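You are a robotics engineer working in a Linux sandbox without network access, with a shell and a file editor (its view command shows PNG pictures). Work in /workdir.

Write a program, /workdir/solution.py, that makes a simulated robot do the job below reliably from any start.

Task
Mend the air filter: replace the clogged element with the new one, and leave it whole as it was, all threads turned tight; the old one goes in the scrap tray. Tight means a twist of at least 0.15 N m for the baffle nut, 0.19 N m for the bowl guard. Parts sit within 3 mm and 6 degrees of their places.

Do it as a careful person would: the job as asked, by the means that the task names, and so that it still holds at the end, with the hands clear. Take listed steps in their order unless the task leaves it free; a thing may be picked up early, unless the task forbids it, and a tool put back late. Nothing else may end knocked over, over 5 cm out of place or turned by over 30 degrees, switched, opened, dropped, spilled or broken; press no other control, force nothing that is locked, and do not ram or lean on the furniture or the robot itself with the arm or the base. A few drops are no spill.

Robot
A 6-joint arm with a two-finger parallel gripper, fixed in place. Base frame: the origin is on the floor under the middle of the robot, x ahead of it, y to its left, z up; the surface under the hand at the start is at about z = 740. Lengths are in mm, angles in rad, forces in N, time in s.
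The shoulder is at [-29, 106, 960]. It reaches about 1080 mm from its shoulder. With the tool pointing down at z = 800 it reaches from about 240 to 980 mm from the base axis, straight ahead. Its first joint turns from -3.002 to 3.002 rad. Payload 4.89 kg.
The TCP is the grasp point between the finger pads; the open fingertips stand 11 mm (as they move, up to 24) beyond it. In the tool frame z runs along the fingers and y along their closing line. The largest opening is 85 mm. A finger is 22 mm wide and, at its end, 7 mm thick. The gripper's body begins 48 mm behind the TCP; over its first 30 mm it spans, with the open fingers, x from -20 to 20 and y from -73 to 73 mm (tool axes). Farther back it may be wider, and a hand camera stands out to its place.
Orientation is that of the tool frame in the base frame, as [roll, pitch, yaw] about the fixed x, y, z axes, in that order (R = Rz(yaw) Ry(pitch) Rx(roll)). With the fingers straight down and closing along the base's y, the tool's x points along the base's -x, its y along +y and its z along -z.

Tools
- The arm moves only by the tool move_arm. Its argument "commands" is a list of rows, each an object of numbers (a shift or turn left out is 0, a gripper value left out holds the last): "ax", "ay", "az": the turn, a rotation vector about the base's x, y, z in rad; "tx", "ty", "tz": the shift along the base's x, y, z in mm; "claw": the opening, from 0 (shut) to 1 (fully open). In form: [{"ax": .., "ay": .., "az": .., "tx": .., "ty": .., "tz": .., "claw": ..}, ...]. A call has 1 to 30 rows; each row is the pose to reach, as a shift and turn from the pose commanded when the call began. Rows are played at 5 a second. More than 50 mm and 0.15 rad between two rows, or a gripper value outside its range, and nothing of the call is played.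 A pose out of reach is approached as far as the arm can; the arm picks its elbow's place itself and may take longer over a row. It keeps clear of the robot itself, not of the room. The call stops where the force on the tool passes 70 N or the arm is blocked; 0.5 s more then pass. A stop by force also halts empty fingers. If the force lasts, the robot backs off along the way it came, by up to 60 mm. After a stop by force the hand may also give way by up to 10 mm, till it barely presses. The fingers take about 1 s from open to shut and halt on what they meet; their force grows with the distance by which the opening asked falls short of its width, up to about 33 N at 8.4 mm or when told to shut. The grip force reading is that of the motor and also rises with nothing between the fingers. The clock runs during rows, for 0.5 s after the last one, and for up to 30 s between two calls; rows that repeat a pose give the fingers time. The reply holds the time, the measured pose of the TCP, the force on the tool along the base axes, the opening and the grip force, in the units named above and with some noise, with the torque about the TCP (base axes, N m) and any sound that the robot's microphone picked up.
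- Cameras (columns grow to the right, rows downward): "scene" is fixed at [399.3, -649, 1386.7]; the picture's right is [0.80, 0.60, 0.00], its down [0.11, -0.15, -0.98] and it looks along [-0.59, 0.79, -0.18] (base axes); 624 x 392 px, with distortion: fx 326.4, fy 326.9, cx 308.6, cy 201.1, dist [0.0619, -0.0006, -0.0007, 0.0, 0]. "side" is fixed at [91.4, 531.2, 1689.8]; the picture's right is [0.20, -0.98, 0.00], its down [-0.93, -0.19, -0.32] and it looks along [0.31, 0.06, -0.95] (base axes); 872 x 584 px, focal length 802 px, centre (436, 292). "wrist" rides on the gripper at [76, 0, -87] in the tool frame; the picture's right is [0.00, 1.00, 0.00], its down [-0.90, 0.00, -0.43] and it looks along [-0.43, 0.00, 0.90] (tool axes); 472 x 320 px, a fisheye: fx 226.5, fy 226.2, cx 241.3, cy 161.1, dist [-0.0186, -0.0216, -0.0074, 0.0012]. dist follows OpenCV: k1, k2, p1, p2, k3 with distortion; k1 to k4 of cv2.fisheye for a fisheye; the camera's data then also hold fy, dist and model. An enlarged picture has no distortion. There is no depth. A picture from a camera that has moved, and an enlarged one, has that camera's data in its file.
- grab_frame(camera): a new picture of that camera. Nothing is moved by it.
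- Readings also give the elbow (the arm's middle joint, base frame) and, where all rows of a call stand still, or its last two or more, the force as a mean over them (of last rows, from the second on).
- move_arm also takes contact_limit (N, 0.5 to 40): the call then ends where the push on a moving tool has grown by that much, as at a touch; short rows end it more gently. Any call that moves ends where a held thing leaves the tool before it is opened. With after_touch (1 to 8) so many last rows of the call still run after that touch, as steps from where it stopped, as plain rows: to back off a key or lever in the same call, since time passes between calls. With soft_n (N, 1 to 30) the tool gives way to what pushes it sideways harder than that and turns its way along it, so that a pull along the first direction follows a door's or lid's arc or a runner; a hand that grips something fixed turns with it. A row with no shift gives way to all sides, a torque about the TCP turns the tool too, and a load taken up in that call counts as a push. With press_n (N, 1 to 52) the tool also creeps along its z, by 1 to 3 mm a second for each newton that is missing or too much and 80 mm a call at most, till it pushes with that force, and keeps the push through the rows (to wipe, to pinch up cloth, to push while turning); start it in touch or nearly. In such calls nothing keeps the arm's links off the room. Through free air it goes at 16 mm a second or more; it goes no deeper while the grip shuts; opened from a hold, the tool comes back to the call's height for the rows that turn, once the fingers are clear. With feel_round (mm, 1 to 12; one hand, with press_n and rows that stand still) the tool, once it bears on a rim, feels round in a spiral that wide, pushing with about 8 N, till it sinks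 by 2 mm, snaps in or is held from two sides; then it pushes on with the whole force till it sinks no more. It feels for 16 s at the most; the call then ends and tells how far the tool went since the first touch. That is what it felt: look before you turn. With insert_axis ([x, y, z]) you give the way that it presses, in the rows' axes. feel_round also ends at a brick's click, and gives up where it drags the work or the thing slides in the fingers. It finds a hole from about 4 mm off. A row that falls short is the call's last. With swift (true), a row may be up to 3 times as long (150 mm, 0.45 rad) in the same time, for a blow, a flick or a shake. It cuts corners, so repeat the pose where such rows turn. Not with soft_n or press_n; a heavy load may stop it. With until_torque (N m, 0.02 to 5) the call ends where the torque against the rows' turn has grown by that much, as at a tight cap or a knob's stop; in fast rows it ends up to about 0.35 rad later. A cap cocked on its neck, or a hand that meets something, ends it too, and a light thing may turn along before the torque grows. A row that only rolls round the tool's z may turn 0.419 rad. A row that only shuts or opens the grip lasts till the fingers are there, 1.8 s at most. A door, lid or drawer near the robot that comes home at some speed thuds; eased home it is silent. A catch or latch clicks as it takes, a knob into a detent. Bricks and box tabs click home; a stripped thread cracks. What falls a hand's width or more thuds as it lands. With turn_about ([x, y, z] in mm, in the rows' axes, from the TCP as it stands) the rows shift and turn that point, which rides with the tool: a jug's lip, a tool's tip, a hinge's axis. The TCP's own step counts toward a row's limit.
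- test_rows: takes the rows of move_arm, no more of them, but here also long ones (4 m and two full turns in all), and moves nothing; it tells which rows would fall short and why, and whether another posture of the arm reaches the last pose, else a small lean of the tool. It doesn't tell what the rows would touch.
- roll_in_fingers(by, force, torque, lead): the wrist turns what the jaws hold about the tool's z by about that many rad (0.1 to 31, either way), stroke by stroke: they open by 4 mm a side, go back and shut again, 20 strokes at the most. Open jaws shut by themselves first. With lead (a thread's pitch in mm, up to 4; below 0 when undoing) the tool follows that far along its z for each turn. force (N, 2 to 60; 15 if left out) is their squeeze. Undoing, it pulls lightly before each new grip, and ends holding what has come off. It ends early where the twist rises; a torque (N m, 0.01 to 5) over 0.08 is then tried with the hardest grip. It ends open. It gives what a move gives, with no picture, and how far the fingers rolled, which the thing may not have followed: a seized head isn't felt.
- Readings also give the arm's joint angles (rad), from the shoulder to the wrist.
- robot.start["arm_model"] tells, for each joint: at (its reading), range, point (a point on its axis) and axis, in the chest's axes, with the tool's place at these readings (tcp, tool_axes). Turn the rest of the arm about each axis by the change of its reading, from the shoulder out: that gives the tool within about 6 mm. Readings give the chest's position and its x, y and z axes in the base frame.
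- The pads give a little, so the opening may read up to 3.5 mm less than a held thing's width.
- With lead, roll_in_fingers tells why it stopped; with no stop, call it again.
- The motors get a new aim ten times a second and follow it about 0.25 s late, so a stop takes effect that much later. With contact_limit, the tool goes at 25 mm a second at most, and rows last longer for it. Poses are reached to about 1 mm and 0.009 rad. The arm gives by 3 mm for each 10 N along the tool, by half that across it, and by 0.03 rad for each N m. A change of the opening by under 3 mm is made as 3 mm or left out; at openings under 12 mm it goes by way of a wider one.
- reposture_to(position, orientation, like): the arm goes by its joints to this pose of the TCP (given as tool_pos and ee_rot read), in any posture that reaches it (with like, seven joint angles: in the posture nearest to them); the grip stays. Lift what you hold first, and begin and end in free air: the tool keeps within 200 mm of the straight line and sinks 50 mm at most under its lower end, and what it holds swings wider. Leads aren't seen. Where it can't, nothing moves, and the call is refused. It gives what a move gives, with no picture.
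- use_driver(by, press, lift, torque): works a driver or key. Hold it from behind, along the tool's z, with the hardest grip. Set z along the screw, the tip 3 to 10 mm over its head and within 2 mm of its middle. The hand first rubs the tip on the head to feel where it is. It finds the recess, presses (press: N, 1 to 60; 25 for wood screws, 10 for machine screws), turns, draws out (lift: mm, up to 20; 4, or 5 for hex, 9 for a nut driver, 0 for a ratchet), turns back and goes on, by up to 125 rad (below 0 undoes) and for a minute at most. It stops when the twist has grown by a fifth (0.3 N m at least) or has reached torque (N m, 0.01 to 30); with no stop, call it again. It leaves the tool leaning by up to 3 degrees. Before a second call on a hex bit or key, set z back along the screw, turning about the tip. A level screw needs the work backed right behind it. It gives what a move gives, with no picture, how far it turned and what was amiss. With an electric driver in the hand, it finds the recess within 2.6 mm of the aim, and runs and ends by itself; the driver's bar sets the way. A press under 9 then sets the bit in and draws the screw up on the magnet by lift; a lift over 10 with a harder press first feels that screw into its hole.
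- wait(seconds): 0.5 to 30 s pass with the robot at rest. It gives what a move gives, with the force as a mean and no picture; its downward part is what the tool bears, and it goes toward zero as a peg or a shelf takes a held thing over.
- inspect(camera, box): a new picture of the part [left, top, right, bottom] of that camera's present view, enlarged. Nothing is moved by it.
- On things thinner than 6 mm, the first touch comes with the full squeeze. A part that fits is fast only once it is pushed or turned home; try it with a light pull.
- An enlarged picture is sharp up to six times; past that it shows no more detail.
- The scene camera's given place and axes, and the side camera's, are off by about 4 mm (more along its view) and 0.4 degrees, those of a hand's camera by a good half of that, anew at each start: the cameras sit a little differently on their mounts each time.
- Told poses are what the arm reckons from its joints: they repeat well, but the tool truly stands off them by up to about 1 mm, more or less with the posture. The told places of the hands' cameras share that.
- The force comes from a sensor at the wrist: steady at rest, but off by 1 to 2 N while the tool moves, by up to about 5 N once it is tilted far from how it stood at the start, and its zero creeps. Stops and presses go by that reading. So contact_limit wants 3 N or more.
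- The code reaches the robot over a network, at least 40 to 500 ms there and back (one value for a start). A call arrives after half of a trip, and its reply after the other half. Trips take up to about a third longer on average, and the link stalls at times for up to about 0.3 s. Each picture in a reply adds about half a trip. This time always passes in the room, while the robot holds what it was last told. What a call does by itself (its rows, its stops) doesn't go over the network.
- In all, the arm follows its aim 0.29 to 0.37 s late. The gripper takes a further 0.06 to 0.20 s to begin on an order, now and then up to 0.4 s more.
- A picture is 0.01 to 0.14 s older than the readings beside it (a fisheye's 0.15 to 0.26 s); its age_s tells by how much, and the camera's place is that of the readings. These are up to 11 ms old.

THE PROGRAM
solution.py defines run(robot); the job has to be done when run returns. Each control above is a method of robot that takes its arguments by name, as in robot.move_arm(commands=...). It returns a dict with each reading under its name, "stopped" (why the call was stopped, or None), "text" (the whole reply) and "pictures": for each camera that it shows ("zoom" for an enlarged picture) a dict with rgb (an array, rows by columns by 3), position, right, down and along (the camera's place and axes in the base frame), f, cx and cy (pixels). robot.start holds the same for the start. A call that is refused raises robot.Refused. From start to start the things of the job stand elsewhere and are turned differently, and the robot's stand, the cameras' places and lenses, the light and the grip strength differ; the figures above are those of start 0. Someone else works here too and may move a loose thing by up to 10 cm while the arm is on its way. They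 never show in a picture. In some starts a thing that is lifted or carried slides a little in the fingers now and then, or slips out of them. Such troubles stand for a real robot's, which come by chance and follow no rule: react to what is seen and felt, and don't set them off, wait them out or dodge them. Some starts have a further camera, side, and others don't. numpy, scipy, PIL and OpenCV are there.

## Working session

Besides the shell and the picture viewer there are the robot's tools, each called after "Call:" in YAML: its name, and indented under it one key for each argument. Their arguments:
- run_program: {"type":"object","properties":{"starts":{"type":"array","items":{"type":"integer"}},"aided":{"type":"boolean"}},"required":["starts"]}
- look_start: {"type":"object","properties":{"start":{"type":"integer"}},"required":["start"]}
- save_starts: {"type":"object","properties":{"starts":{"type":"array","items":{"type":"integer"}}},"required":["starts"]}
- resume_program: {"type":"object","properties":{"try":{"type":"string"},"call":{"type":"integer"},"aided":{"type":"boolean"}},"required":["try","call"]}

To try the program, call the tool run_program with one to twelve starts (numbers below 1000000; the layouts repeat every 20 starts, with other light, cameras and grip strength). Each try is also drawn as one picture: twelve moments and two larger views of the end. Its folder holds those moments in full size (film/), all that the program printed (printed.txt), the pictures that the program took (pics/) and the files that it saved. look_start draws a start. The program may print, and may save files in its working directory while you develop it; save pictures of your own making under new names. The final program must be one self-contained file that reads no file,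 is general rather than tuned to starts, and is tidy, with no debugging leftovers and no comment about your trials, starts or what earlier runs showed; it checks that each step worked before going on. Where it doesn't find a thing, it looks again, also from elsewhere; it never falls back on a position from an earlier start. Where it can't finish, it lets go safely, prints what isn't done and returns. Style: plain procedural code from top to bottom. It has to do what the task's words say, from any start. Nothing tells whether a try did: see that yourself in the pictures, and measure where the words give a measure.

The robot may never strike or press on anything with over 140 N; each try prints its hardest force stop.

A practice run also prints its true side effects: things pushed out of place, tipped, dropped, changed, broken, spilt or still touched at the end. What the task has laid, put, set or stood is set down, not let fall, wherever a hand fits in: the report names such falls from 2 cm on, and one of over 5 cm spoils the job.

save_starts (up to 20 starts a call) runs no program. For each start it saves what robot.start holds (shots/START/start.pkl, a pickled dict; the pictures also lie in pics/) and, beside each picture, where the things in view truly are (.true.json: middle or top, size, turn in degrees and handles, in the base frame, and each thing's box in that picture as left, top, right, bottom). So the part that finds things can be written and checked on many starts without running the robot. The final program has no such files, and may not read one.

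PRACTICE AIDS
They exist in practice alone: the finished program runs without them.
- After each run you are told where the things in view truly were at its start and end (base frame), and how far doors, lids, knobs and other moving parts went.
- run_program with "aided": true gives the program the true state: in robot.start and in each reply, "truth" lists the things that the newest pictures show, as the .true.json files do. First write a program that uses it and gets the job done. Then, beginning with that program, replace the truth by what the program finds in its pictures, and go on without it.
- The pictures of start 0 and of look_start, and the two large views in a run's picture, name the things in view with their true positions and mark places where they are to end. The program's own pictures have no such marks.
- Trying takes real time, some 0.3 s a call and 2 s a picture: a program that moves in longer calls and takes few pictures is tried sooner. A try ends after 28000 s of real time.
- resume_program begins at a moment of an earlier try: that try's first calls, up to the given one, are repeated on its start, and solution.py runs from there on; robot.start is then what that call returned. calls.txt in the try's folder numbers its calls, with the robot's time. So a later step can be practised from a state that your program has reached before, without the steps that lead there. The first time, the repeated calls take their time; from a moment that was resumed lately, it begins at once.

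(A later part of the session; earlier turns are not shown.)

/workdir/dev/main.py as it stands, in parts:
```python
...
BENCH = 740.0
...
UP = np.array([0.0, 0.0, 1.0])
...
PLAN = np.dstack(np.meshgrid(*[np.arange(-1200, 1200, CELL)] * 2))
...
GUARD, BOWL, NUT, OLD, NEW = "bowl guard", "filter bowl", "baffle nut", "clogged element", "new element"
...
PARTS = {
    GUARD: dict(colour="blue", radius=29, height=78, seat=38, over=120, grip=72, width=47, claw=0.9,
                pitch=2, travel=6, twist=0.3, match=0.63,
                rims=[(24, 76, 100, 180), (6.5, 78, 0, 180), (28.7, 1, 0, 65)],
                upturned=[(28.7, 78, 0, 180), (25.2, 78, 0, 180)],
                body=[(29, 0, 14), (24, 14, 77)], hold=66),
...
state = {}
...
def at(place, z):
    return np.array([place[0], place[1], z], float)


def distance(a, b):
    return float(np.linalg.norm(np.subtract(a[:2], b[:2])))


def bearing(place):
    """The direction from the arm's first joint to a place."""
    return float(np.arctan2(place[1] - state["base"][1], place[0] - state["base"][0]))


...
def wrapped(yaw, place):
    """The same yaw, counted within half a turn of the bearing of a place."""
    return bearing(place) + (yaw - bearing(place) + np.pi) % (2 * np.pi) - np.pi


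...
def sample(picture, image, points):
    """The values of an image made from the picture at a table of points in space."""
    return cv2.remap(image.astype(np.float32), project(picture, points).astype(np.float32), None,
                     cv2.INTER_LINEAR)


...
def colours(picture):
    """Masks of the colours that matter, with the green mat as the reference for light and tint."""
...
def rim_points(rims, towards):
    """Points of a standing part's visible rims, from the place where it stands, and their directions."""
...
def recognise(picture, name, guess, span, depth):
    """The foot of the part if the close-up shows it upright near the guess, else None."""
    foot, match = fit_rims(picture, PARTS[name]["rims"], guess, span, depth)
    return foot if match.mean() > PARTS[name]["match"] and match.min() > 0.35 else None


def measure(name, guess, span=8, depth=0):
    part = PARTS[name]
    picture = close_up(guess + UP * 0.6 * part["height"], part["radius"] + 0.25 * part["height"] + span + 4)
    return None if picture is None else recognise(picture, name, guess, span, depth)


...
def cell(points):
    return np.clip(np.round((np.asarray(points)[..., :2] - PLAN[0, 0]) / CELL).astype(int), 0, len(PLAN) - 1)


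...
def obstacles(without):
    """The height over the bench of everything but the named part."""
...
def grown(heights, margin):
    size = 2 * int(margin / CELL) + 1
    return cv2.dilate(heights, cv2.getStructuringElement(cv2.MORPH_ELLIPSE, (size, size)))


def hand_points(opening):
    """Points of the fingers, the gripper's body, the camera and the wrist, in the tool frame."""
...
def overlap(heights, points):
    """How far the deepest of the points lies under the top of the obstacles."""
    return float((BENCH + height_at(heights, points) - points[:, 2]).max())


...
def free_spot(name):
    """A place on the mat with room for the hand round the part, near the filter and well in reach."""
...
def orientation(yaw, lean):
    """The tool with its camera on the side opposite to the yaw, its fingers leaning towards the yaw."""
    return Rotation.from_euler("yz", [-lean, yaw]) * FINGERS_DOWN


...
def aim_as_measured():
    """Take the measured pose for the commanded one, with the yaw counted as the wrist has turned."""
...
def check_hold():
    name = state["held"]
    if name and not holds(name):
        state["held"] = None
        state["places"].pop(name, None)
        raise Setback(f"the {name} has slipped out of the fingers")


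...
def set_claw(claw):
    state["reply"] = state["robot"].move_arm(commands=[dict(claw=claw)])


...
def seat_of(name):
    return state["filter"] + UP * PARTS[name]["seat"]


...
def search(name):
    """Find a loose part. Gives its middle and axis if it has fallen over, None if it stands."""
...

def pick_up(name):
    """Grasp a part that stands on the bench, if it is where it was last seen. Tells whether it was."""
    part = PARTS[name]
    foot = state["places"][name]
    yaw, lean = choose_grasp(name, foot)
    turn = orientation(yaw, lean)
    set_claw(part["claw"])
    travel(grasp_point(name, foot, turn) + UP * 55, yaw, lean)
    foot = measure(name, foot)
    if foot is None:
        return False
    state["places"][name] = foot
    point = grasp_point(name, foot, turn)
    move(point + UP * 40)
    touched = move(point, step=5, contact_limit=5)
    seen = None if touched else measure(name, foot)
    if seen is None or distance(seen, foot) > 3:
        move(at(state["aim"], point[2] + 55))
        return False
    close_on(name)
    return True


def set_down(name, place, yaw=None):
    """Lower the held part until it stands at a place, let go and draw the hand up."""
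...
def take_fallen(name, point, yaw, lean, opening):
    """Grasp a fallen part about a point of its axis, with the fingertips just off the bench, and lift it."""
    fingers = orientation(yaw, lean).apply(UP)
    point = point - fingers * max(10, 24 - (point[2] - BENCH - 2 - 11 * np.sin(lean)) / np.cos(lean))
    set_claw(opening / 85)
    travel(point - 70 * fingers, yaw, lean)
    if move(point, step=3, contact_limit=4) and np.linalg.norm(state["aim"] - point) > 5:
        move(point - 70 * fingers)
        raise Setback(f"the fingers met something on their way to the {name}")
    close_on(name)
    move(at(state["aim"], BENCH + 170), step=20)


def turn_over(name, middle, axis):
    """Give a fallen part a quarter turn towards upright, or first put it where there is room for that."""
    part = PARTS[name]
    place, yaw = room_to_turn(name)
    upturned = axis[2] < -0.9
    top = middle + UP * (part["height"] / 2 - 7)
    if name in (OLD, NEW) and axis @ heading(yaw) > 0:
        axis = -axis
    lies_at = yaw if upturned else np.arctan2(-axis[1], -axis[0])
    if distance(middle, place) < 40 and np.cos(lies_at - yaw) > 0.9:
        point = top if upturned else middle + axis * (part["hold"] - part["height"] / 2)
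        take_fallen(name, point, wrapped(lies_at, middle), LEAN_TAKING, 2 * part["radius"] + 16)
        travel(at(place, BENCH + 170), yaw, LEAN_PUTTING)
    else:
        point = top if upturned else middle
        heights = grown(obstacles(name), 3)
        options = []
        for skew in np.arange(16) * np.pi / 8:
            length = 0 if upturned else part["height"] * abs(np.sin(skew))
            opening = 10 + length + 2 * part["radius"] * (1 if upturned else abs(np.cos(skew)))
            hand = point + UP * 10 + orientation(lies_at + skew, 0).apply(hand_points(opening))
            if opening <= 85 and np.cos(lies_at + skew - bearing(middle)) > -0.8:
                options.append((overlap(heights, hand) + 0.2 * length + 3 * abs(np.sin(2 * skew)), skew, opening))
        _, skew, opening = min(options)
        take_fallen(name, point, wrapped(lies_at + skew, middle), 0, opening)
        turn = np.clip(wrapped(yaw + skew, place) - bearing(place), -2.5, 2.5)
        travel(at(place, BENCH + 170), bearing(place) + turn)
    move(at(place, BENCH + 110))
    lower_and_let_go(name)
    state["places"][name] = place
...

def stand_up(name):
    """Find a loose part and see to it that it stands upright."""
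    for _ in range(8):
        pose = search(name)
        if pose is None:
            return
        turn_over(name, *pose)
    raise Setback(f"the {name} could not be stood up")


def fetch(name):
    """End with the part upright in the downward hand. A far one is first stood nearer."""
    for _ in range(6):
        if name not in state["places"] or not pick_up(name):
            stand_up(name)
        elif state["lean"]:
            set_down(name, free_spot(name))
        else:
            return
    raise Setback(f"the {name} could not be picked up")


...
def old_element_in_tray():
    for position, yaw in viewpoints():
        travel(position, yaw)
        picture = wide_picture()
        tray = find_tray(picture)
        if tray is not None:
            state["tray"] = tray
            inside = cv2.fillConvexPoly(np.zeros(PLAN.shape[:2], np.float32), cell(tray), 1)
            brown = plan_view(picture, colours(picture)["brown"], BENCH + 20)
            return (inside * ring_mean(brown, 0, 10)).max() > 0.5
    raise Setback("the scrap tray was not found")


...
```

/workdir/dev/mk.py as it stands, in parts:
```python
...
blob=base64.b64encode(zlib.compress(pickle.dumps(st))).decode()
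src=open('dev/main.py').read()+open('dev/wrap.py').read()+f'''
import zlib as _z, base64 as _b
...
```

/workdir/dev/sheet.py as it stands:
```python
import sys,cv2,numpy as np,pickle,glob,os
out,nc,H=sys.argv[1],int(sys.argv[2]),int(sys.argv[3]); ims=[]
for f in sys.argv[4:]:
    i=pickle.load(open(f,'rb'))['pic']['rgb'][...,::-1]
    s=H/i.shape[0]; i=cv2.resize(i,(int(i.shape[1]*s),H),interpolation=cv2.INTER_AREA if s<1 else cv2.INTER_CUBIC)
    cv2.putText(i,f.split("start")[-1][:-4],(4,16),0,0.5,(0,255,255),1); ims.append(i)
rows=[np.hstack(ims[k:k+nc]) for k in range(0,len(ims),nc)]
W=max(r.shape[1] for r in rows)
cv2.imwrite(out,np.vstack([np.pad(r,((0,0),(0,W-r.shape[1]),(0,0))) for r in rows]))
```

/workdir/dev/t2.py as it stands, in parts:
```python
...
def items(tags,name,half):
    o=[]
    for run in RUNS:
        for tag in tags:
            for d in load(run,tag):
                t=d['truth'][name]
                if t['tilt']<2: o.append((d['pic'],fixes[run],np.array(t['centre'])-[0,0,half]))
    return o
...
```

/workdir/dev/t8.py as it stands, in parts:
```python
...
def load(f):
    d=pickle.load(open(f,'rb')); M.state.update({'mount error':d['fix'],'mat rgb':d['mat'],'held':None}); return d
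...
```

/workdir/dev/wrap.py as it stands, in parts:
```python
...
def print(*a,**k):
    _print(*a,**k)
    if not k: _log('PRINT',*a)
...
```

```bash
cd /workdir; grep -A60 DROP runs/023_start154/log.txt | cut -c1-260; echo;  grep -A50 DROP runs/023_start156/log.txt | cut -c1-260
```

```text
 215.1 PRINT DROP filter bowl carry 1 frac 0.40 at [284. 784. 921.]
 216.8      TRUTH moved new element [244.0, 757.0, 757.0] tilt 0
 216.8 #52 move move<travel<set_down {'n': 5, 'miss': [0.0, -0.2, 0.3]} [260.3, 784.6, 921.2] [-3.138, 0.0, -1.845] F [0.2, -0.1, -0.5] Tz 0.01 gap 64.0  
 218.7 #53 move set_claw<move<travel {'n': 1, 'claw': 0} [260.3, 784.6, 921.2] [-3.138, 0.0, -1.845] F [0.3, 0.0, -0.4] Tz 0.0 gap 0.0  
 218.7 PRINT take off the bowl: the filter bowl has slipped out of the fingers
 219.7 #54 move set_claw<free_the_hand<run {'n': 1, 'claw': 0.1} [260.3, 784.6, 921.3] [-3.138, 0.0, -1.845] F [0.1, 0.1, -0.5] Tz 0.0 gap 8.1  
 221.0 #55 move move<move<free_the_hand {'n': 3, 'miss': [-0.2, 0.0, 0.0]} [260.1, 784.6, 930.0] [3.138, 0.003, -1.845] F [-0.3, -0.2, -0.4] Tz 0.0 gap 8.1  
 223.0 #56 move move<move<travel {'n': 7, 'miss': [-0.2, 0.6, 0.2]} [335.9, 724.7, 1040.2] [3.138, 0.0, -1.935] F [-0.5, -0.1, -0.3] Tz -0.02 gap 8.1  
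 223.0    WIDE018 #57 look_round<take_off<run
 225.6 #58 move move<move<travel {'n': 6, 'miss': [0.0, -0.0, -0.5]} [357.5, 780.1, 919.5] [3.138, 0.0, -1.935] F [-0.2, 0.0, -0.7] Tz 0.01 gap 8.1  
 225.6    SEE019 measure<on_filter<take_off filter bowl NO [353.6 769.7 791.4] d [ -3.9 -10.4   3.4] m [0.1  0.59 0.33] err [80.6 55.7 68.4]
 228.6 #60 move move<move<travel {'n': 11, 'miss': [0.0, 0.2, -0.1]} [357.5, 780.3, 919.9] [3.138, 0.0, -1.039] F [-0.1, 0.6, -0.2] Tz 0.0 gap 8.1  
 228.6    SEE020 measure<on_filter<take_off filter bowl NO [361.6 772.4 785.7] d [ 4.1 -7.7 -2.3] m [0.12 0.75 0.32] err [88.6 58.4 62.7]
 233.4 #62 move move<move<travel {'n': 20, 'miss': [-0.4, 0.1, 0.1]} [357.1, 780.2, 920.1] [3.137, 0.0, -2.833] F [-0.3, 0.9, -1.1] Tz 0.01 gap 8.1  
 233.4    SEE021 measure<on_filter<take_off filter bowl NO [347.9 776.8 789.1] d [-9.6 -3.3  1.1] m [0.07 0.66 0.34] err [74.9 62.8 66.1]
 236.7 #64 move move<move<travel {'n': 12, 'miss': [0.3, 0.0, -0.4]} [336.4, 724.1, 1039.6] [3.138, 0.005, -1.939] F [0.4, 0.7, -1.1] Tz -0.01 gap 8.1  
 236.7    WIDE022 #65 search<stand_up<take_off
 236.7    SEE023 measure<spot_part<search filter bowl NO [288.  703.1 740. ] d [ 15.  -13.9   0. ] m [0.08 0.24 0.34] err [ 15.  -10.9  17. ]
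 236.7    FALLEN024 search<stand_up<take_off filter bowl [273. 717. 740.] [0.36, 0.45, 0.42, 0.52]  (array([273.5, 713.7, 760.6]), array([ 0.37, -0.93, -0.04])) truth ([273.0, 714.0, 761.0], 92)
 241.4 #68 move move<move<travel {'n': 11, 'miss': [-0.4, -0.1, 0.5]} [273.1, 713.6, 871.1] [3.139, -0.003, -2.756] F [0.4, 0.2, 0.5] Tz 0.0 gap 8.1  
 241.4    WIDE025 #69 search<stand_up<take_off
 241.4    SEE026 measure<spot_part<search filter bowl NO [277.4 707.9 740. ] d [ 19.4 -15.1   0. ] m [0.16 0.15 0.34] err [ 4.4 -6.1 17. ]
 241.4    FALLEN027 search<stand_up<take_off filter bowl [274. 714. 761.] [0.37, 0.44, 0.4, 0.53]  (array([273.5, 714.4, 760.6]), array([ 0.38, -0.93, -0.04])) truth ([273.0, 714.0, 761.0], 92)
 244.3 #72 move set_claw<take_fallen<turn_over {'n': 1, 'claw': np.float64(0.6352941176470588)} [273.2, 713.6, 871.2] [3.139, -0.003, -2.756] F [0.3, 0.3, 0.3] Tz 0.0 gap 53.7  
 248.6 #73 move move<move<travel {'n': 18, 'miss': [0.2, -0.1, 0.4]} [273.7, 714.3, 855.4] [3.134, -0.002, -1.187] F [0.1, 0.0, 0.3] Tz 0.03 gap 53.7  
 250.3 #74 move move<move<travel {'contact_limit': 10, 'n': 5, 'miss': [0.3, 0.1, -0.3]} [273.8, 714.5, 840.3] [3.134, -0.002, -1.189] F [0.1, 0.2, 0.3] Tz 0.01 gap 53.7  
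 254.6 #75 move move<move<take_fallen {'contact_limit': 4, 'n': 26, 'miss': [0.4, 0.1, 22.4]} [273.9, 714.5, 793.0] [3.131, -0.002, -1.189] F [1.0, 0.2, 0.8] Tz 0.03 gap 53.7  STOP stopped in row 19: the force on the tool changed by as much as was ask
 256.1 #76 move move<move<take_fallen {'n': 4, 'miss': [-0.3, -0.0, 0.2]} [273.2, 714.4, 840.8] [-3.133, 0.004, -1.187] F [-0.2, 0.1, -0.2] Tz -0.01 gap 53.7  
 256.1 PRINT take off the bowl: the fingers met something on their way to the filter bowl
 257.3 #77 move set_claw<free_the_hand<run {'n': 1, 'claw': 0.731764705882353} [273.2, 714.4, 840.8] [-3.133, 0.004, -1.187] F [-0.3, -0.2, -0.2] Tz 0.0 gap 62.9  
 259.0 #78 move move<move<free_the_hand {'n': 5, 'miss': [-0.2, -0.1, -0.3]} [273.2, 714.3, 929.7] [-3.133, 0.004, -1.187] F [-0.8, 0.5, -0.9] Tz -0.01 gap 62.9  
 261.7 #79 move move<move<travel {'n': 10, 'miss': [-0.2, 0.4, 0.1]} [335.9, 724.5, 1040.1] [-3.134, 0.007, -1.93] F [0.5, -0.1, -0.4] Tz 0.0 gap 62.9  
 261.7    WIDE028 #80 look_round<take_off<run
 264.2 #81 move move<move<travel {'n': 6, 'miss': [0.1, 0.2, -0.1]} [357.6, 780.3, 919.9] [-3.137, 0.002, -1.931] F [-0.1, 0.1, -0.8] Tz 0.0 gap 62.9  
 264.2    SEE029 measure<on_filter<take_off filter bowl NO [354.2 771.4 787.2] d [-3.3 -8.8 -0.8] m [0.13 0.66 0.34] err [81.2 57.4 64.2]
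 267.2 #83 move move<move<travel {'n': 11, 'miss': [0.0, 0.2, -0.1]} [357.5, 780.3, 919.9] [-3.136, 0.002, -1.03] F [-0.3, 0.2, -0.2] Tz 0.01 gap 62.9  
 267.2    SEE030 measure<on_filter<take_off filter bowl NO [362.4 772.2 787.5] d [ 4.9 -7.9 -0.5] m [0.07 0.77 0.33] err [89.4 58.2 64.5]
 272.0 #85 move move<move<travel {'n': 20, 'miss': [0.1, 0.2, -0.1]} [357.6, 780.3, 919.9] [-3.137, 0.003, -2.826] F [-0.1, 0.2, -0.5] Tz 0.0 gap 62.9  
 272.0    SEE031 measure<on_filter<take_off filter bowl NO [348.9 777.2 786.9] d [-8.6 -2.9 -1.1] m [0.07 0.69 0.32] err [75.9 63.2 63.9]
 275.3 #87 move move<move<travel {'n': 12, 'miss': [-0.2, -0.5, -0.1]} [335.9, 723.6, 1039.9] [-3.135, 0.002, -1.928] F [-0.4, 0.4, -0.5] Tz 0.0 gap 62.9  
 275.3    WIDE032 #88 search<stand_up<take_off
 275.3    SEE033 measure<spot_part<search filter bowl NO [288.2 703.3 740. ] d [ 15.2 -13.7   0. ] m [0.08 0.23 0.36] err [ 15.2 -10.7  17. ]
 275.3    FALLEN034 search<stand_up<take_off filter bowl [273. 717. 740.] [0.38, 0.45, 0.41, 0.53]  (array([273.8, 713.9, 760.6]), array([ 0.38, -0.92, -0.04])) truth ([273.0, 714.0, 761.0], 92)
 279.6 #91 move move<move<travel {'n': 11, 'miss': [-0.2, -0.6, 0.1]} [273.6, 713.3, 870.7] [-3.131, 0.0, -2.747] F [0.1, 0.1, 0.0] Tz 0.0 gap 62.9  
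 279.6    WIDE035 #92 search<stand_up<take_off
 279.6    SEE036 measure<spot_part<search filter bowl NO [277.2 706.7 740. ] d [ 19.2 -16.3   0. ] m [0.18 0.17 0.33] err [ 4.2 -7.3 17. ]
 279.6    FALLEN037 search<stand_up<take_off filter bowl [274. 714. 761.] [0.38, 0.43, 0.4, 0.55]  (array([273.8, 713.9, 760.6]), array([ 0.38, -0.93, -0.04])) truth ([273.0, 714.0, 761.0], 92)
 282.0 #95 move set_claw<take_fallen<turn_over {'n': 1, 'claw': np.float64(0.6352941176470588)} [273.6, 713.3, 870.8] [-3.131, 0.002, -2.747] F [0.2, 0.1, -0.1] Tz 0.0 gap 53.7  
 286.3 #96 move move<move<travel {'n': 18, 'miss': [-0.4, 0.1, 0.3]} [273.4, 714.0, 855.3] [-3.136, 0.0, -1.177] F [-0.2, 0.3, -0.3] Tz 0.01 gap 53.7  
 287.9 #97 move move<move<travel {'contact_limit': 10, 'n': 5, 'miss': [-0.4, 0.5, 0.6]} [273.4, 714.4, 841.2] [-3.136, 0.0, -1.177] F [-0.1, 0.4, -0.6] Tz 0.02 gap 53.7  
 292.1 #98 move move<move<take_fallen {'contact_limit': 4, 'n': 26, 'miss': [0.4, 0.4, 23.1]} [274.2, 714.3, 793.7] [-3.14, 0.0, -1.176] F [0.0, 0.1, 0.3] Tz 0.03 gap 53.7  STOP stopped in row 18: the force on the tool changed by as much as was ask
 293.6 #99 move move<move<take_fallen {'n': 4, 'miss': [-0.4, 0.1, 0.5]} [273.4, 714.0, 841.1] [-3.136, 0.0, -1.176] F [-0.3, 0.3, -0.8] Tz -0.01 gap 53.7  
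 293.6 PRINT take off the bowl: the fingers met something on their way to the filter bowl
 294.6 #100 move set_claw<free_the_hand<run {'n': 1, 'claw': 0.731764705882353} [273.4, 714.0, 841.1] [-3.136, 0.0, -1.176] F [-0.4, 0.3, -1.0] Tz -0.01 gap 62.9  
 296.3 #101 move move<move<free_the_hand {'n': 5, 'miss': [-0.6, -0.2, -0.2]} [273.1, 713.7, 929.8] [-3.136, 0.0, -1.176] F [0.5, 0.6, -1.2] Tz 0.0 gap 62.9  
 299.0 #102 move move<move<travel {'n': 10, 'miss': [-0.3, -0.9, 0.2]} [335.8, 723.2, 1040.2] [-3.14, -0.002, -1.936] F [-0.4, 0.2, -0.4] Tz 0.01 gap 62.9  
 299.0    WIDE038 #103 look_round<take_off<run
 301.5 #104 move move<move<travel {'n': 6, 'miss': [0.0, -0.3, -0.2]} [357.5, 779.8, 919.8] [-3.136, 0.002, -1.936] F [0.2, -0.1, -0.6] Tz -0.02 gap 62.9  
 301.5    SEE039 measure<on_filter<take_off filter bowl NO [353.8 769.8 791.4] d [ -3.7 -10.3   3.4] m [0.11 0.57 0.35] err [80.8 55.8 68.4]
 304.5 #106 move move<move<travel {'n': 11, 'miss': [-0.1, -0.4, -0.1]} [357.4, 779.7, 919.9] [-3.136, 0.0, -1.04] F [-0.5, 0.9, -0.9] Tz -0.01 gap 62.9  
 304.5    SEE040 measure<on_filter<take_off filter bowl NO [362.5 771.7 788.5] d [ 5.  -8.5  0.5] m [0.07 0.76 0.33] err [89.5 57.7 65.5]

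 188.8 PRINT DROP bowl guard carry 0 frac 0.84 at [443. 579. 947.]
 190.6 #37 move move<travel<set_down {'n': 5, 'miss': [-0.6, -0.3, 0.2]} [466.3, 578.6, 947.2] [3.14, 0.002, -1.757] F [-0.4, 0.1, 0.2] Tz -0.01 gap 76.9 {'heard': 'thud'} 
 192.6 #38 move set_claw<move<travel {'n': 1, 'claw': 0} [467.3, 578.5, 947.2] [3.138, 0.002, -1.757] F [-0.4, 0.3, -0.2] Tz -0.01 gap 0.0  
 192.6 PRINT take off the bowl guard: the bowl guard has slipped out of the fingers
 194.0 #39 move set_claw<free_the_hand<run {'n': 1, 'claw': 0.1} [467.3, 578.5, 947.2] [3.138, 0.002, -1.757] F [-0.3, 0.3, -0.1] Tz -0.02 gap 8.1  
 195.3 #40 move move<move<free_the_hand {'n': 3, 'miss': [0.0, 0.0, 0.0]} [467.3, 578.5, 947.2] [3.138, 0.002, -1.757] F [-0.4, 0.4, -0.1] Tz -0.01 gap 8.1  
 197.5 #41 move move<move<travel {'n': 7, 'miss': [-0.5, 0.3, 0.0]} [329.3, 527.0, 1040.0] [3.141, -0.004, -2.049] F [0.2, 0.0, 0.1] Tz -0.01 gap 8.1  
 197.5    WIDE015 #42 look_round<take_off<run
 200.1 #43 move move<move<travel {'n': 6, 'miss': [-0.6, 0.3, -0.4]} [356.6, 580.4, 915.6] [3.141, -0.005, -2.049] F [0.1, 0.6, 0.4] Tz 0.0 gap 8.1  
 200.1    SEE016 measure<on_filter<take_off bowl guard NO [357.7 583.7 769.3] d [  0.5   3.6 -12.7] m [0.05 0.55 0.51] err [-105.3 -241.3   42.3]
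 203.6 #45 move move<move<travel {'n': 12, 'miss': [-0.5, 0.3, -0.3]} [356.7, 580.4, 915.7] [3.14, -0.005, -1.15] F [0.1, 0.2, 0.3] Tz 0.0 gap 8.1  
 203.6    SEE017 measure<on_filter<take_off bowl guard NO [355.6 583.5 770.2] d [ -1.6   3.4 -11.8] m [0.07 0.52 0.49] err [-107.4 -241.5   43.2]
 208.9 #47 move move<move<travel {'n': 21, 'miss': [-0.3, 0.2, -0.3]} [356.9, 580.3, 915.7] [-3.138, -0.002, -2.95] F [0.1, -0.1, 0.4] Tz -0.01 gap 8.1  
 208.9    SEE018 measure<on_filter<take_off bowl guard NO [361.2 580.6 767.8] d [  4.    0.5 -14.2] m [0.05 0.57 0.46] err [-101.8 -244.4   40.8]
 212.5 #49 move move<move<travel {'n': 12, 'miss': [0.6, 0.3, -0.1]} [330.4, 527.0, 1039.9] [-3.138, -0.001, -2.047] F [0.0, 0.5, 0.4] Tz -0.01 gap 8.1  
 212.5    WIDE019 #50 search<stand_up<take_off
 212.5    SEE020 measure<spot_part<search bowl guard NO [462.5 792.9 740. ] d [-2.5  9.9  0. ] m [0.26 0.57 0.12] err [ -0.5 -32.1  13. ]
 212.5    FALLEN021 search<stand_up<take_off bowl guard [465. 783. 740.] [0.34, 0.5, 0.45, 0.47] [0.37 0.31] None truth ([463.0, 825.0, 766.0], 95)
 218.1 #53 move move<move<travel {'n': 14, 'miss': [-0.1, 0.2, 0.1]} [352.5, 571.4, 1030.1] [-3.138, -0.003, -0.85] F [-0.2, 0.0, 0.0] Tz -0.01 gap 8.1  
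 218.1    WIDE022 #54 search<stand_up<take_off
 218.1    SEE023 measure<spot_part<search bowl guard NO [446.8 774.5 740. ] d [-0.2 -8.5  0. ] m [0.35 0.52 0.04] err [-16.2 -50.5  13. ]
 218.1    FALLEN024 search<stand_up<take_off bowl guard [447. 783. 740.] [0.5, 0.4, 0.75, 0.32] [0.47 0.41] (array([462.8, 823.2, 767. ]), array([-0.99, -0.08, -0.08])) truth ([463.0, 825.0, 766.0], 95)
 222.9 #57 move move<move<travel {'n': 11, 'miss': [-3.9, -9.2, 3.8]} [458.8, 814.0, 900.8] [-3.134, 0.0, -1.466] F [0.1, 0.0, 0.0] Tz -0.01 gap 8.1 {'out of reach, approached as far as the arm can': 'row 9 (row 9: joint 3 at its end (1 is at the shoulder); sh
 224.7 #58 move move<move<travel {'contact_limit': 10, 'n': 8, 'miss': [-2.2, -5.2, 7.9]} [460.5, 818.0, 884.9] [3.141, 0.005, -1.466] F [0.5, 0.0, 0.4] Tz -0.01 gap 8.1 {'out of reach, approached as far as the arm can': 'row 5 (row 5: joint 3 at its end (1 is
 224.7    WIDE025 #59 search<stand_up<take_off
 224.7    SEE026 measure<spot_part<search bowl guard NO [452.7 816.3 740. ] d [-21.3   6.3   0. ] m [0.2  0.53 0.35] err [-10.3  -8.7  13. ]
 224.7    FALLEN027 search<stand_up<take_off bowl guard [463. 823. 767.] [0.54, 0.41, 0.69, 0.46] [0.31 0.37] (array([463.3, 824.5, 767. ]), array([-0.99, -0.07, -0.08])) truth ([463.0, 825.0, 766.0], 95)
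 228.6 #62 move set_claw<take_fallen<turn_over {'n': 1, 'claw': np.float64(0.8)} [460.6, 818.0, 885.0] [3.141, 0.005, -1.466] F [0.3, 0.2, 0.2] Tz -0.01 gap 67.9  
 234.1 #63 move move<move<travel {'n': 19, 'miss': [-0.9, -0.7, -0.8]} [462.4, 823.8, 846.2] [-3.14, 0.004, -3.068] F [0.0, 0.1, 0.9] Tz -0.01 gap 67.9  
 239.6 #64 move move<move<take_fallen {'contact_limit': 4, 'n': 26, 'miss': [0.5, 1.5, 7.8]} [463.8, 826.0, 784.8] [-3.141, 0.004, -3.068] F [0.6, 0.1, 1.1] Tz -0.01 gap 67.9  STOP stopped in row 24: the force on the tool changed by as much as was ask
 241.2 #65 move move<move<take_fallen {'n': 4, 'miss': [0.0, -1.0, -0.4]} [463.3, 823.5, 846.6] [3.138, -0.004, -3.068] F [0.0, 0.5, -0.2] Tz -0.01 gap 67.9  
 241.2 PRINT take off the bowl guard: the fingers met something on their way to the bowl guard
 242.4 #66 move set_claw<free_the_hand<run {'n': 1, 'claw': 0.8988235294117648} [463.2, 823.4, 846.6] [3.138, -0.004, -3.068] F [0.3, 0.3, 0.0] Tz -0.01 gap 76.9  
 243.3 #67 move move<move<free_the_hand {'n': 5, 'miss': [-0.7, -1.9, -74.5]} [462.6, 822.3, 855.5] [3.138, -0.004, -3.068] F [-0.1, 0.1, 0.1] Tz -0.02 gap 76.9 {'out of reach, approached as far as the arm can': 'row 1 (row 1: joint 3 at its end (1 is at the s
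 244.7 #68 move move<move<travel {'n': 4, 'miss': [-0.8, -1.9, -20.7]} [461.8, 820.4, 876.3] [3.135, 0.007, -3.068] F [-0.1, 0.3, 0.1] Tz -0.02 gap 76.9 {'out of reach, approached as far as the arm can': 'row 2 (row 2: joint 3 at its end (1 is at the shoulder)
 248.1 #69 move move<move<travel {'n': 13, 'miss': [-0.4, 0.6, 0.0]} [329.4, 527.3, 1040.0] [3.14, 0.0, -2.051] F [0.0, 0.7, -0.1] Tz -0.01 gap 76.9  
 248.1    WIDE028 #70 look_round<take_off<run
 251.6 #71 move move<move<travel {'n': 6, 'miss': [0.1, -0.5, -0.8]} [357.3, 579.6, 915.2] [3.14, 0.0, -2.051] F [-0.2, 0.2, 0.1] Tz 0.0 gap 76.9  
 251.6    SEE029 measure<on_filter<take_off bowl guard NO [357.4 583.7 769.8] d [  0.2   3.6 -12.2] m [0.08 0.55 0.51] err [-105.6 -241.3   42.8]
 255.1 #73 move move<move<travel {'n': 12, 'miss': [-0.3, -0.9, -0.4]} [356.9, 579.2, 915.6] [3.139, 0.0, -1.15] F [0.1, 0.5, 0.5] Tz -0.01 gap 76.9  
 255.1    SEE030 measure<on_filter<take_off bowl guard NO [356.4 583.4 770.4] d [ -0.8   3.3 -11.6] m [0.08 0.55 0.48] err [-106.6 -241.6   43.4]
 260.4 #75 move move<move<travel {'n': 21, 'miss': [-0.4, -0.5, -0.2]} [356.8, 579.6, 915.8] [3.14, 0.002, -2.941] F [0.3, 0.0, 0.1] Tz -0.01 gap 76.9  
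 260.4    SEE031 measure<on_filter<take_off bowl guard NO [361.  580.5 769. ] d [  3.9   0.4 -13. ] m [0.07 0.56 0.47] err [-102.  -244.5   42. ]
 264.0 #77 move move<move<travel {'n': 12, 'miss': [-0.0, -0.4, -0.5]} [329.8, 526.3, 1039.5] [-3.14, 0.002, -2.044] F [0.2, 0.3, 0.4] Tz -0.01 gap 76.9  
 264.0    WIDE032 #78 search<stand_up<take_off
 264.0    SEE033 measure<spot_part<search bowl guard NO [432.7 776.1 740. ] d [3.7 8.1 0. ] m [0.38 0.44 0.06] err [-30.3 -48.9  13. ]
 264.0    SEE034 measure<spot_part<search bowl guard NO [452.4 821.  740. ] d [-18.6   8.    0. ] m [0.33 0.07 0.48] err [-10.6  -4.   13. ]
 264.0    FALLEN035 search<stand_up<take_off bowl guard [429. 768. 740.] [0.43, 0.27, 0.45, 0.32] [0.35 0.38] None truth ([463.0, 825.0, 766.0], 95)
 264.0    FALLEN036 search<stand_up<take_off bowl guard [471. 813. 740.] [0.53, 0.4, 0.75, 0.35] [0.29 0.24] (array([461.3, 821.9, 767. ]), array([-0.99, -0.08, -0.08])) truth ([463.0, 825.0, 766.0], 95)
 270.4 #83 move move<move<travel {'n': 13, 'miss': [-3.1, -6.4, 2.9]} [458.2, 815.5, 899.9] [-3.14, 0.005, -1.503] F [0.2, -0.2, 0.3] Tz 0.01 gap 76.9 {'out of reach, approached as far as the arm can': 'row 11 (row 11: joint 3 at its end (1 is at the shoulder)
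 272.7 #84 move move<move<travel {'contact_limit': 10, 'n': 7, 'miss': [-1.4, -1.7, -0.6]} [459.9, 820.2, 876.4] [-3.14, 0.003, -1.504] F [0.0, -0.1, 0.2] Tz 0.0 gap 76.9  
```

```bash
cd /workdir; python3 dev/sheet.py view/m.png 4 380 runs/023_start142/s023.pkl runs/023_start155/s025.pkl runs/023_start146/w026.pkl runs/023_start154/w025.pkl runs/023_start154/f027.pkl runs/023_start156/f027.pkl runs/023_start156/w022.pkl runs/023_start155/s038.pkl
```

```text
(no output)
```

View /workdir/view/m.png

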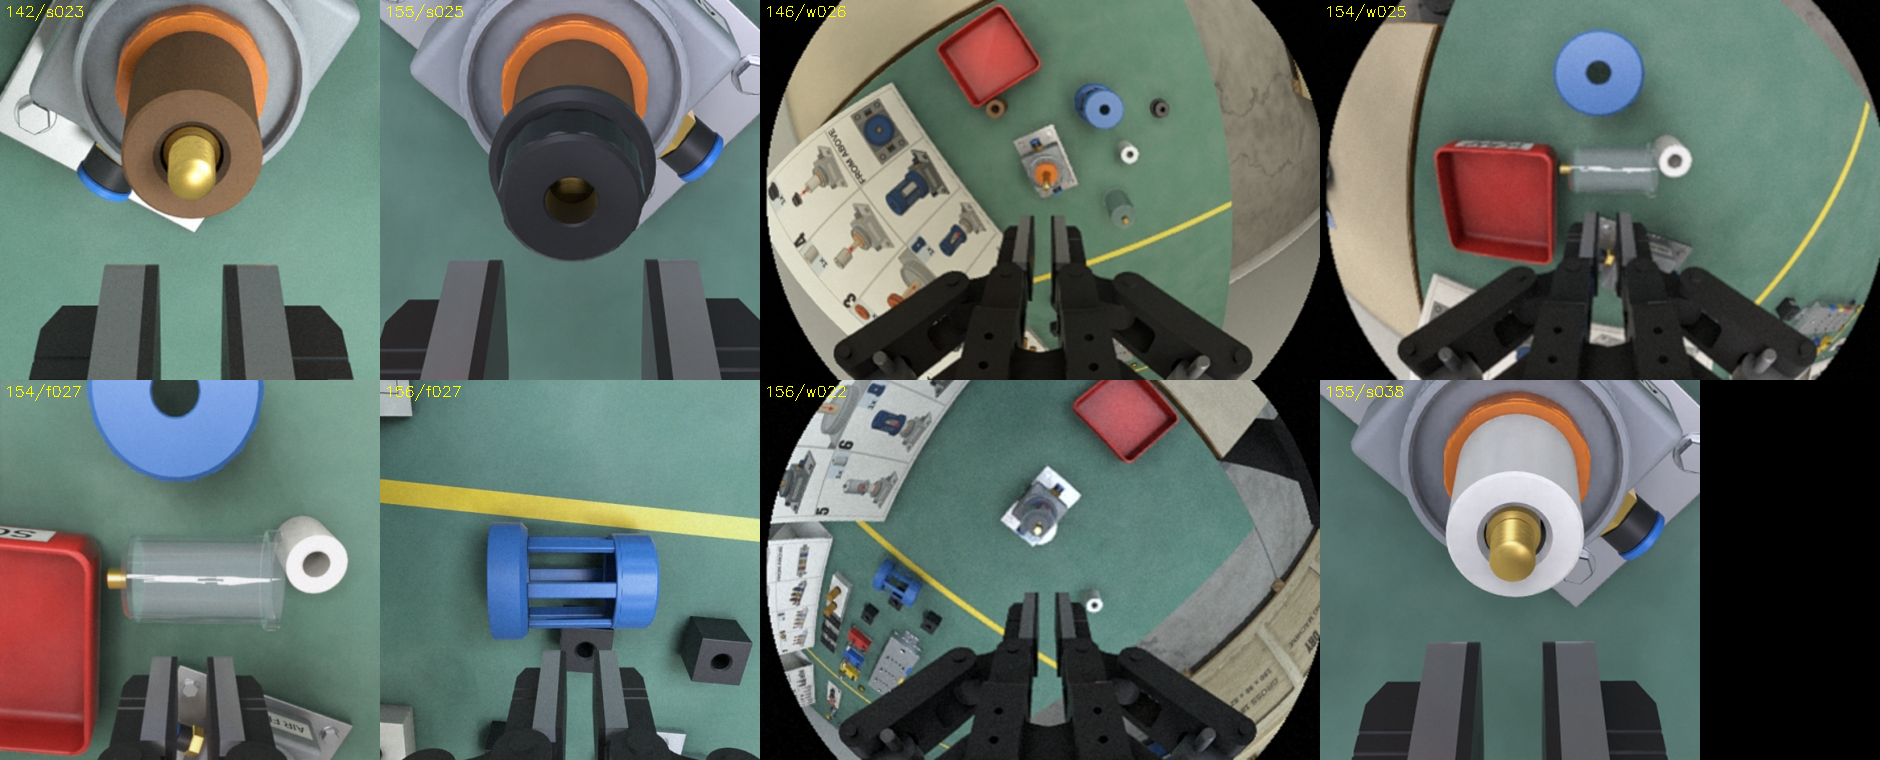

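```bash
cd /workdir; grep -l "left the tool" runs/*/log.txt runs/*/printed.txt 2>/dev/null; grep -h -B3 -A4 "left the tool" runs/0[01]*/log.txt | cut -c1-330; grep -l "slipped" runs/*/printed.txt
```

```text
runs/010_start21/log.txt
runs/015_start131/log.txt
runs/023_start155/log.txt
      held new element [  1.1   2.4 -17.5] 1
go t 37.9 [142.2, 810.8, 909.2] [-3.142, 0.003, -1.678] F [0.4, -0.4, -0.5] T [0.06, 0.07, 0.02] gap 24.0 29.8  {}
      held new element [ -1.2   2.2 -17.2] 1
go t 39.5 [142.0, 810.1, 797.6] [-3.135, -0.007, -1.677] F [-0.7, 0.4, 0.8] T [-0.05, -0.08, 0.02] gap 5.2 0.0 STOP stopped in row 3: the held thing left the tool; the commanded pose is now the measured one {'heard': 'thud'}
      held new element [  0.    2.9 -40.6] 0
      HELD new_carry [  0.    2.9 -40.6] 0
go t 41.6 [141.8, 809.8, 960.4] [3.141, 0.004, -1.677] F [-1.0, -0.5, -0.4] T [0.07, -0.15, 0.02] gap 85.2 0.0  {}
go t 43.2 [142.0, 812.8, 909.3] [3.136, -0.004, -1.668] F [-0.1, 0.8, 0.0] T [-0.12, 0.0, 0.02] gap 47.2 0.1  {}
--
 735.2 #149 move move<pick_up<fetch {'contact_limit': 5, 'n': 10, 'miss': [0.0, -0.3, 0.4]} [461.8, 647.5, 804.4] [3.141, 0.002, -2.122] F [0.2, -0.4, 0.4] Tz 0.03 gap 64.4  
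 735.2    SEE037 measure<pick_up<fetch filter bowl OK [461.6 647.3 740. ] d [-0.1 -0.5  0. ] m [0.71 0.72 0.65] err [-0.4 -1.7  0. ]
 737.8 #151 move set_claw<close_on<pick_up {'n': 1, 'claw': 0} [461.8, 647.5, 804.5] [3.141, 0.002, -2.122] F [0.4, -0.5, 0.3] Tz 0.03 gap 39.3  
 739.8 #152 move move<travel<lower_onto_filter {'n': 6, 'miss': [0.3, 0.2, -0.5]} [462.1, 647.9, 920.5] [3.141, 0.0, -2.122] F [0.4, -0.2, 0.4] Tz 0.01 gap 21.6 {'heard': 'thud'} STOP stopped in row 6: the held thing left the tool; the commanded pose is 
 739.8 PRINT put on the bowl: the filter bowl has slipped out of the fingers
 741.4 #153 move set_claw<free_the_hand<run {'n': 1, 'claw': 0.5041176470588236} [462.2, 647.8, 920.4] [3.141, 0.0, -2.122] F [0.1, -0.1, 0.7] Tz 0.0 gap 42.4  
 742.8 #154 move move<free_the_hand<run {'n': 3, 'miss': [0.3, -0.2, 0.1]} [462.4, 647.7, 930.1] [3.141, 0.0, -2.122] F [0.4, 0.0, 0.0] Tz 0.01 gap 42.4  
 744.7 #155 move move<travel<on_filter {'n': 6, 'miss': [0.3, -0.6, 0.5]} [357.0, 628.8, 920.5] [-3.14, 0.003, -2.016] F [0.3, -0.5, 0.3] Tz 0.03 gap 42.4  
runs/015_start131/printed.txt
runs/023_start142/printed.txt
runs/023_start144/printed.txt
runs/023_start145/printed.txt
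runs/023_start146/printed.txt
runs/023_start147/printed.txt
runs/023_start150/printed.txt
runs/023_start152/printed.txt
runs/023_start154/printed.txt
runs/023_start155/printed.txt
runs/023_start156/printed.txt
runs/023_start157/printed.txt
runs/023_start158/printed.txt
```

```bash
cd /workdir; cat > dev/t11.py <<'E'
import sys,pickle,numpy as np,cv2,glob,re,collections
sys.path.insert(0,'dev'); import main as M
R=collections.defaultdict(list)
for log in sorted(sum([glob.glob(p+'/log.txt') for p in sys.argv[1:]],[])):
    for l in open(log):
        m=re.search(r'SEE(\d+) (\S+) baffle nut (OK|NO)',l)
        if not m: continue
        d=pickle.load(open(log[:-7]+'s%s.pkl'%m[1],'rb')); t=d['truth']
        if not t or d['match'].mean()<.5: continue
        M.state.update({'mount error':d['fix'],'mat rgb':d['mat']})
        e=d['foot']+[0,0,8]-t['centre']; true=np.linalg.norm(e[:2])<5 and abs(e[2])<8
        pts=d['foot']+M.rim_points([(8,16,0,180)],0)[0]
        share=M.sample(d['pic'],M.colours(d['pic'])['black'],pts[None]).mean()
        R[true].append((round(float(share),2),log[5:-8]+'/'+m[1],m[2][8:25]))
print(len(R[True]),sorted(R[True])[:8]); print(len(R[False]),sorted(R[False])[-8:])
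E
python3 dev/t11.py 'runs/015*' 'runs/022*' 'runs/023*'
```

```text
190 [(1.0, '015_start120/020', 'on_filter<take_of'), (1.0, '015_start120/021', 'take_off<run'), (1.0, '015_start120/031', 'pick_up<fetch'), (1.0, '015_start120/032', 'pick_up<fetch'), (1.0, '015_start120/033', 'lower_onto_filter'), (1.0, '015_start120/034', 'on_filter<put_on'), (1.0, '015_start122/020', 'on_filter<take_of'), (1.0, '015_start122/021', 'take_off<run')]
19 [(0.0, '023_start147/025', 'on_filter<take_of'), (0.0, '023_start147/030', 'on_filter<take_of'), (0.0, '023_start147/035', 'on_filter<take_of'), (0.0, '023_start147/040', 'on_filter<take_of'), (0.0, '023_start155/038', 'on_filter<put_on'), (0.0, '023_start155/039', 'on_filter<put_on'), (0.0, '023_start155/040', 'on_filter<put_on'), (0.0, '023_start155/041', 'on_filter<put_on')]
```

```bash
cd /workdir; cp dev/main.py dev/main_v2.py; python3 - <<'E'
s=open('dev/main.py').read()
def rep(a,b):
    global s
    assert s.count(a)==1,(s.count(a),a)
    s=s.replace(a,b)
rep('''    return foot if match.mean() > PARTS[name]["match"] and match.min() > 0.35 else None
''','''    if match.mean() < PARTS[name]["match"] or match.min() < 0.35:
        return None
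    if name == NUT:  # An element on the stud has much the same rims, but no black face.
        face = foot + rim_points([(8, PARTS[NUT]["height"], 0, 180)], 0)[0]
        if sample(picture, colours(picture)["black"], face[None]).mean() < 0.5:
            return None
    return foot
''')
rep('''            inside = cv2.fillConvexPoly(np.zeros(PLAN.shape[:2], np.float32), cell(tray), 1)
''','''            floor = tray - 0.25 * (tray - tray.mean(0))
            inside = cv2.fillConvexPoly(np.zeros(PLAN.shape[:2], np.float32), cell(floor), 1)
''')
rep('''def pick_up(name):
''','''def note_touch():
    """Take it that something stands under the fingertips, so that the next grasp is another."""
    for side in (-1, 1):
        tip = state["aim"] + state["turn"].apply([0, side * (state["reply"]["finger_gap"] / 2 + 4), 18])
        cv2.circle(state["fixtures"], cell(tip).tolist(), 2, float(tip[2] - BENCH + 12), -1)


def pick_up(name):
''')
rep('''    seen = None if touched else measure(name, foot)
''','''    if touched:
        note_touch()
    seen = None if touched else measure(name, foot)
''')
rep('''        move(point - 70 * fingers)
        raise''','''        note_touch()
        move(point - 70 * fingers)
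        raise''')
rep('''        point = top if upturned else middle
        heights = grown(obstacles(name), 3)
        options = []
        for skew in np.arange(16) * np.pi / 8:
            length = 0 if upturned else part["height"] * abs(np.sin(skew))
            opening = 10 + length + 2 * part["radius"] * (1 if upturned else abs(np.cos(skew)))
            hand = point + UP * 10 + orientation(lies_at + skew, 0).apply(hand_points(opening))
            if opening <= 85 and np.cos(lies_at + skew - bearing(middle)) > -0.8:
                options.append((overlap(heights, hand) + 0.2 * length + 3 * abs(np.sin(2 * skew)), skew, opening))
        _, skew, opening = min(options)
        take_fallen(name, point, wrapped(lies_at + skew, middle), 0, opening)
''','''        points = [top] if upturned else [middle + axis * share * (part["height"] - 16) for share in (0, -0.45, 0.45)]
        heights = grown(obstacles(name), 3)
        options = []
        for skew in np.arange(16) * np.pi / 8:
            length = 0 if upturned else part["height"] * abs(np.sin(skew))
            opening = 10 + length + 2 * part["radius"] * (1 if upturned else abs(np.cos(skew)))
            hand = UP * 10 + orientation(lies_at + skew, 0).apply(hand_points(opening))
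            if opening <= 85 and np.cos(lies_at + skew - bearing(middle)) > -0.8:
                options += [(overlap(heights, point + hand) + 0.2 * length + 3 * abs(np.sin(2 * skew))
                             + 0.1 * distance(point, middle), skew, opening, point)
                            for point in (points if length < 1 else points[:1])]
        _, skew, opening, point = min(options, key=lambda option: option[0])
        take_fallen(name, point, wrapped(lies_at + skew, middle), 0, opening)
''')
rep('''def stand_up(name):
    """Find a loose part and see to it that it stands upright."""
    for _ in range(8):
        pose = search(name)
        if pose is None:
            return
        turn_over(name, *pose)
''','''def make_room(name):
    """Stand the loose parts that crowd this one further off. Tells whether there were any."""
    crowd = [other for other, foot in state["places"].items()
             if other != name and foot[2] == BENCH and distance(foot, state["places"][name]) < 80]
    for other in crowd:
        if pick_up(other):
            set_down(other, free_spot(other))
    return bool(crowd)


def stand_up(name):
    """Find a loose part and see to it that it stands upright."""
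    for attempt in range(8):
        pose = search(name)
        if pose is None:
            return
        state["places"][name] = at(pose[0], BENCH)
        if attempt or not make_room(name):
            turn_over(name, *pose)
''')
rep('''    for _ in range(6):
        if name not in state["places"] or not pick_up(name):
            stand_up(name)
''','''    for attempt in range(6):
        if name not in state["places"] or not pick_up(name):
            stand_up(name)
            if attempt == 2:
                make_room(name)
''')
open('dev/main.py','w').write(s)
E
cat > dev/drop2.py <<'E'


# ======== development: let go of carried parts on purpose in upright moves, to practise the recovery ========
import random as _rnd
_R=_rnd.Random(); _PLAN={}
_move=move
def move(position,yaw=None,lean=None,step=35,**o):
    name=state['held']
    if name and not state['lean'] and distance(position,state['aim'])<6:
        over=distance(position,state['filter'])<10; key=(name,over,position[2]>state['aim'][2])
        if key not in _PLAN:
            base=seat_of(name)[2] if over else BENCH
            top=(PARTS[name]['over']+13-PARTS[name]['seat']) if over else 60
            _PLAN[key]=base+PARTS[name]['grip']+_R.uniform(12,top) if _R.random()<_P[over] else None
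        z=_PLAN[key]
        if z is not None and min(position[2],state['aim'][2])<z<max(position[2],state['aim'][2]):
            _PLAN[key]=None
            _move(at(position,z),yaw,lean,step,**o)
            print('DROP',name,'over the filter' if over else 'over the bench','going up' if key[2] else 'going down','foot at %.0f'%(z-PARTS[name]['grip']-BENCH))
            state['reply']=state['robot'].move_arm(commands=[dict(claw=(state['reply']['finger_gap']+8)/85)]*5)
            state['reply']=state['robot'].move_arm(commands=[dict(tz=20),dict(tz=45),dict(tz=45)])
            set_claw(0); aim_as_measured(); check_hold()
    return _move(position,yaw,lean,step,**o)
_P={True:.25,False:.12}
E
cat dev/main.py dev/wrap.py dev/drop2.py > solution.py; python3 -c "import ast;ast.parse(open('solution.py').read())"
```

```text
(no output)
```

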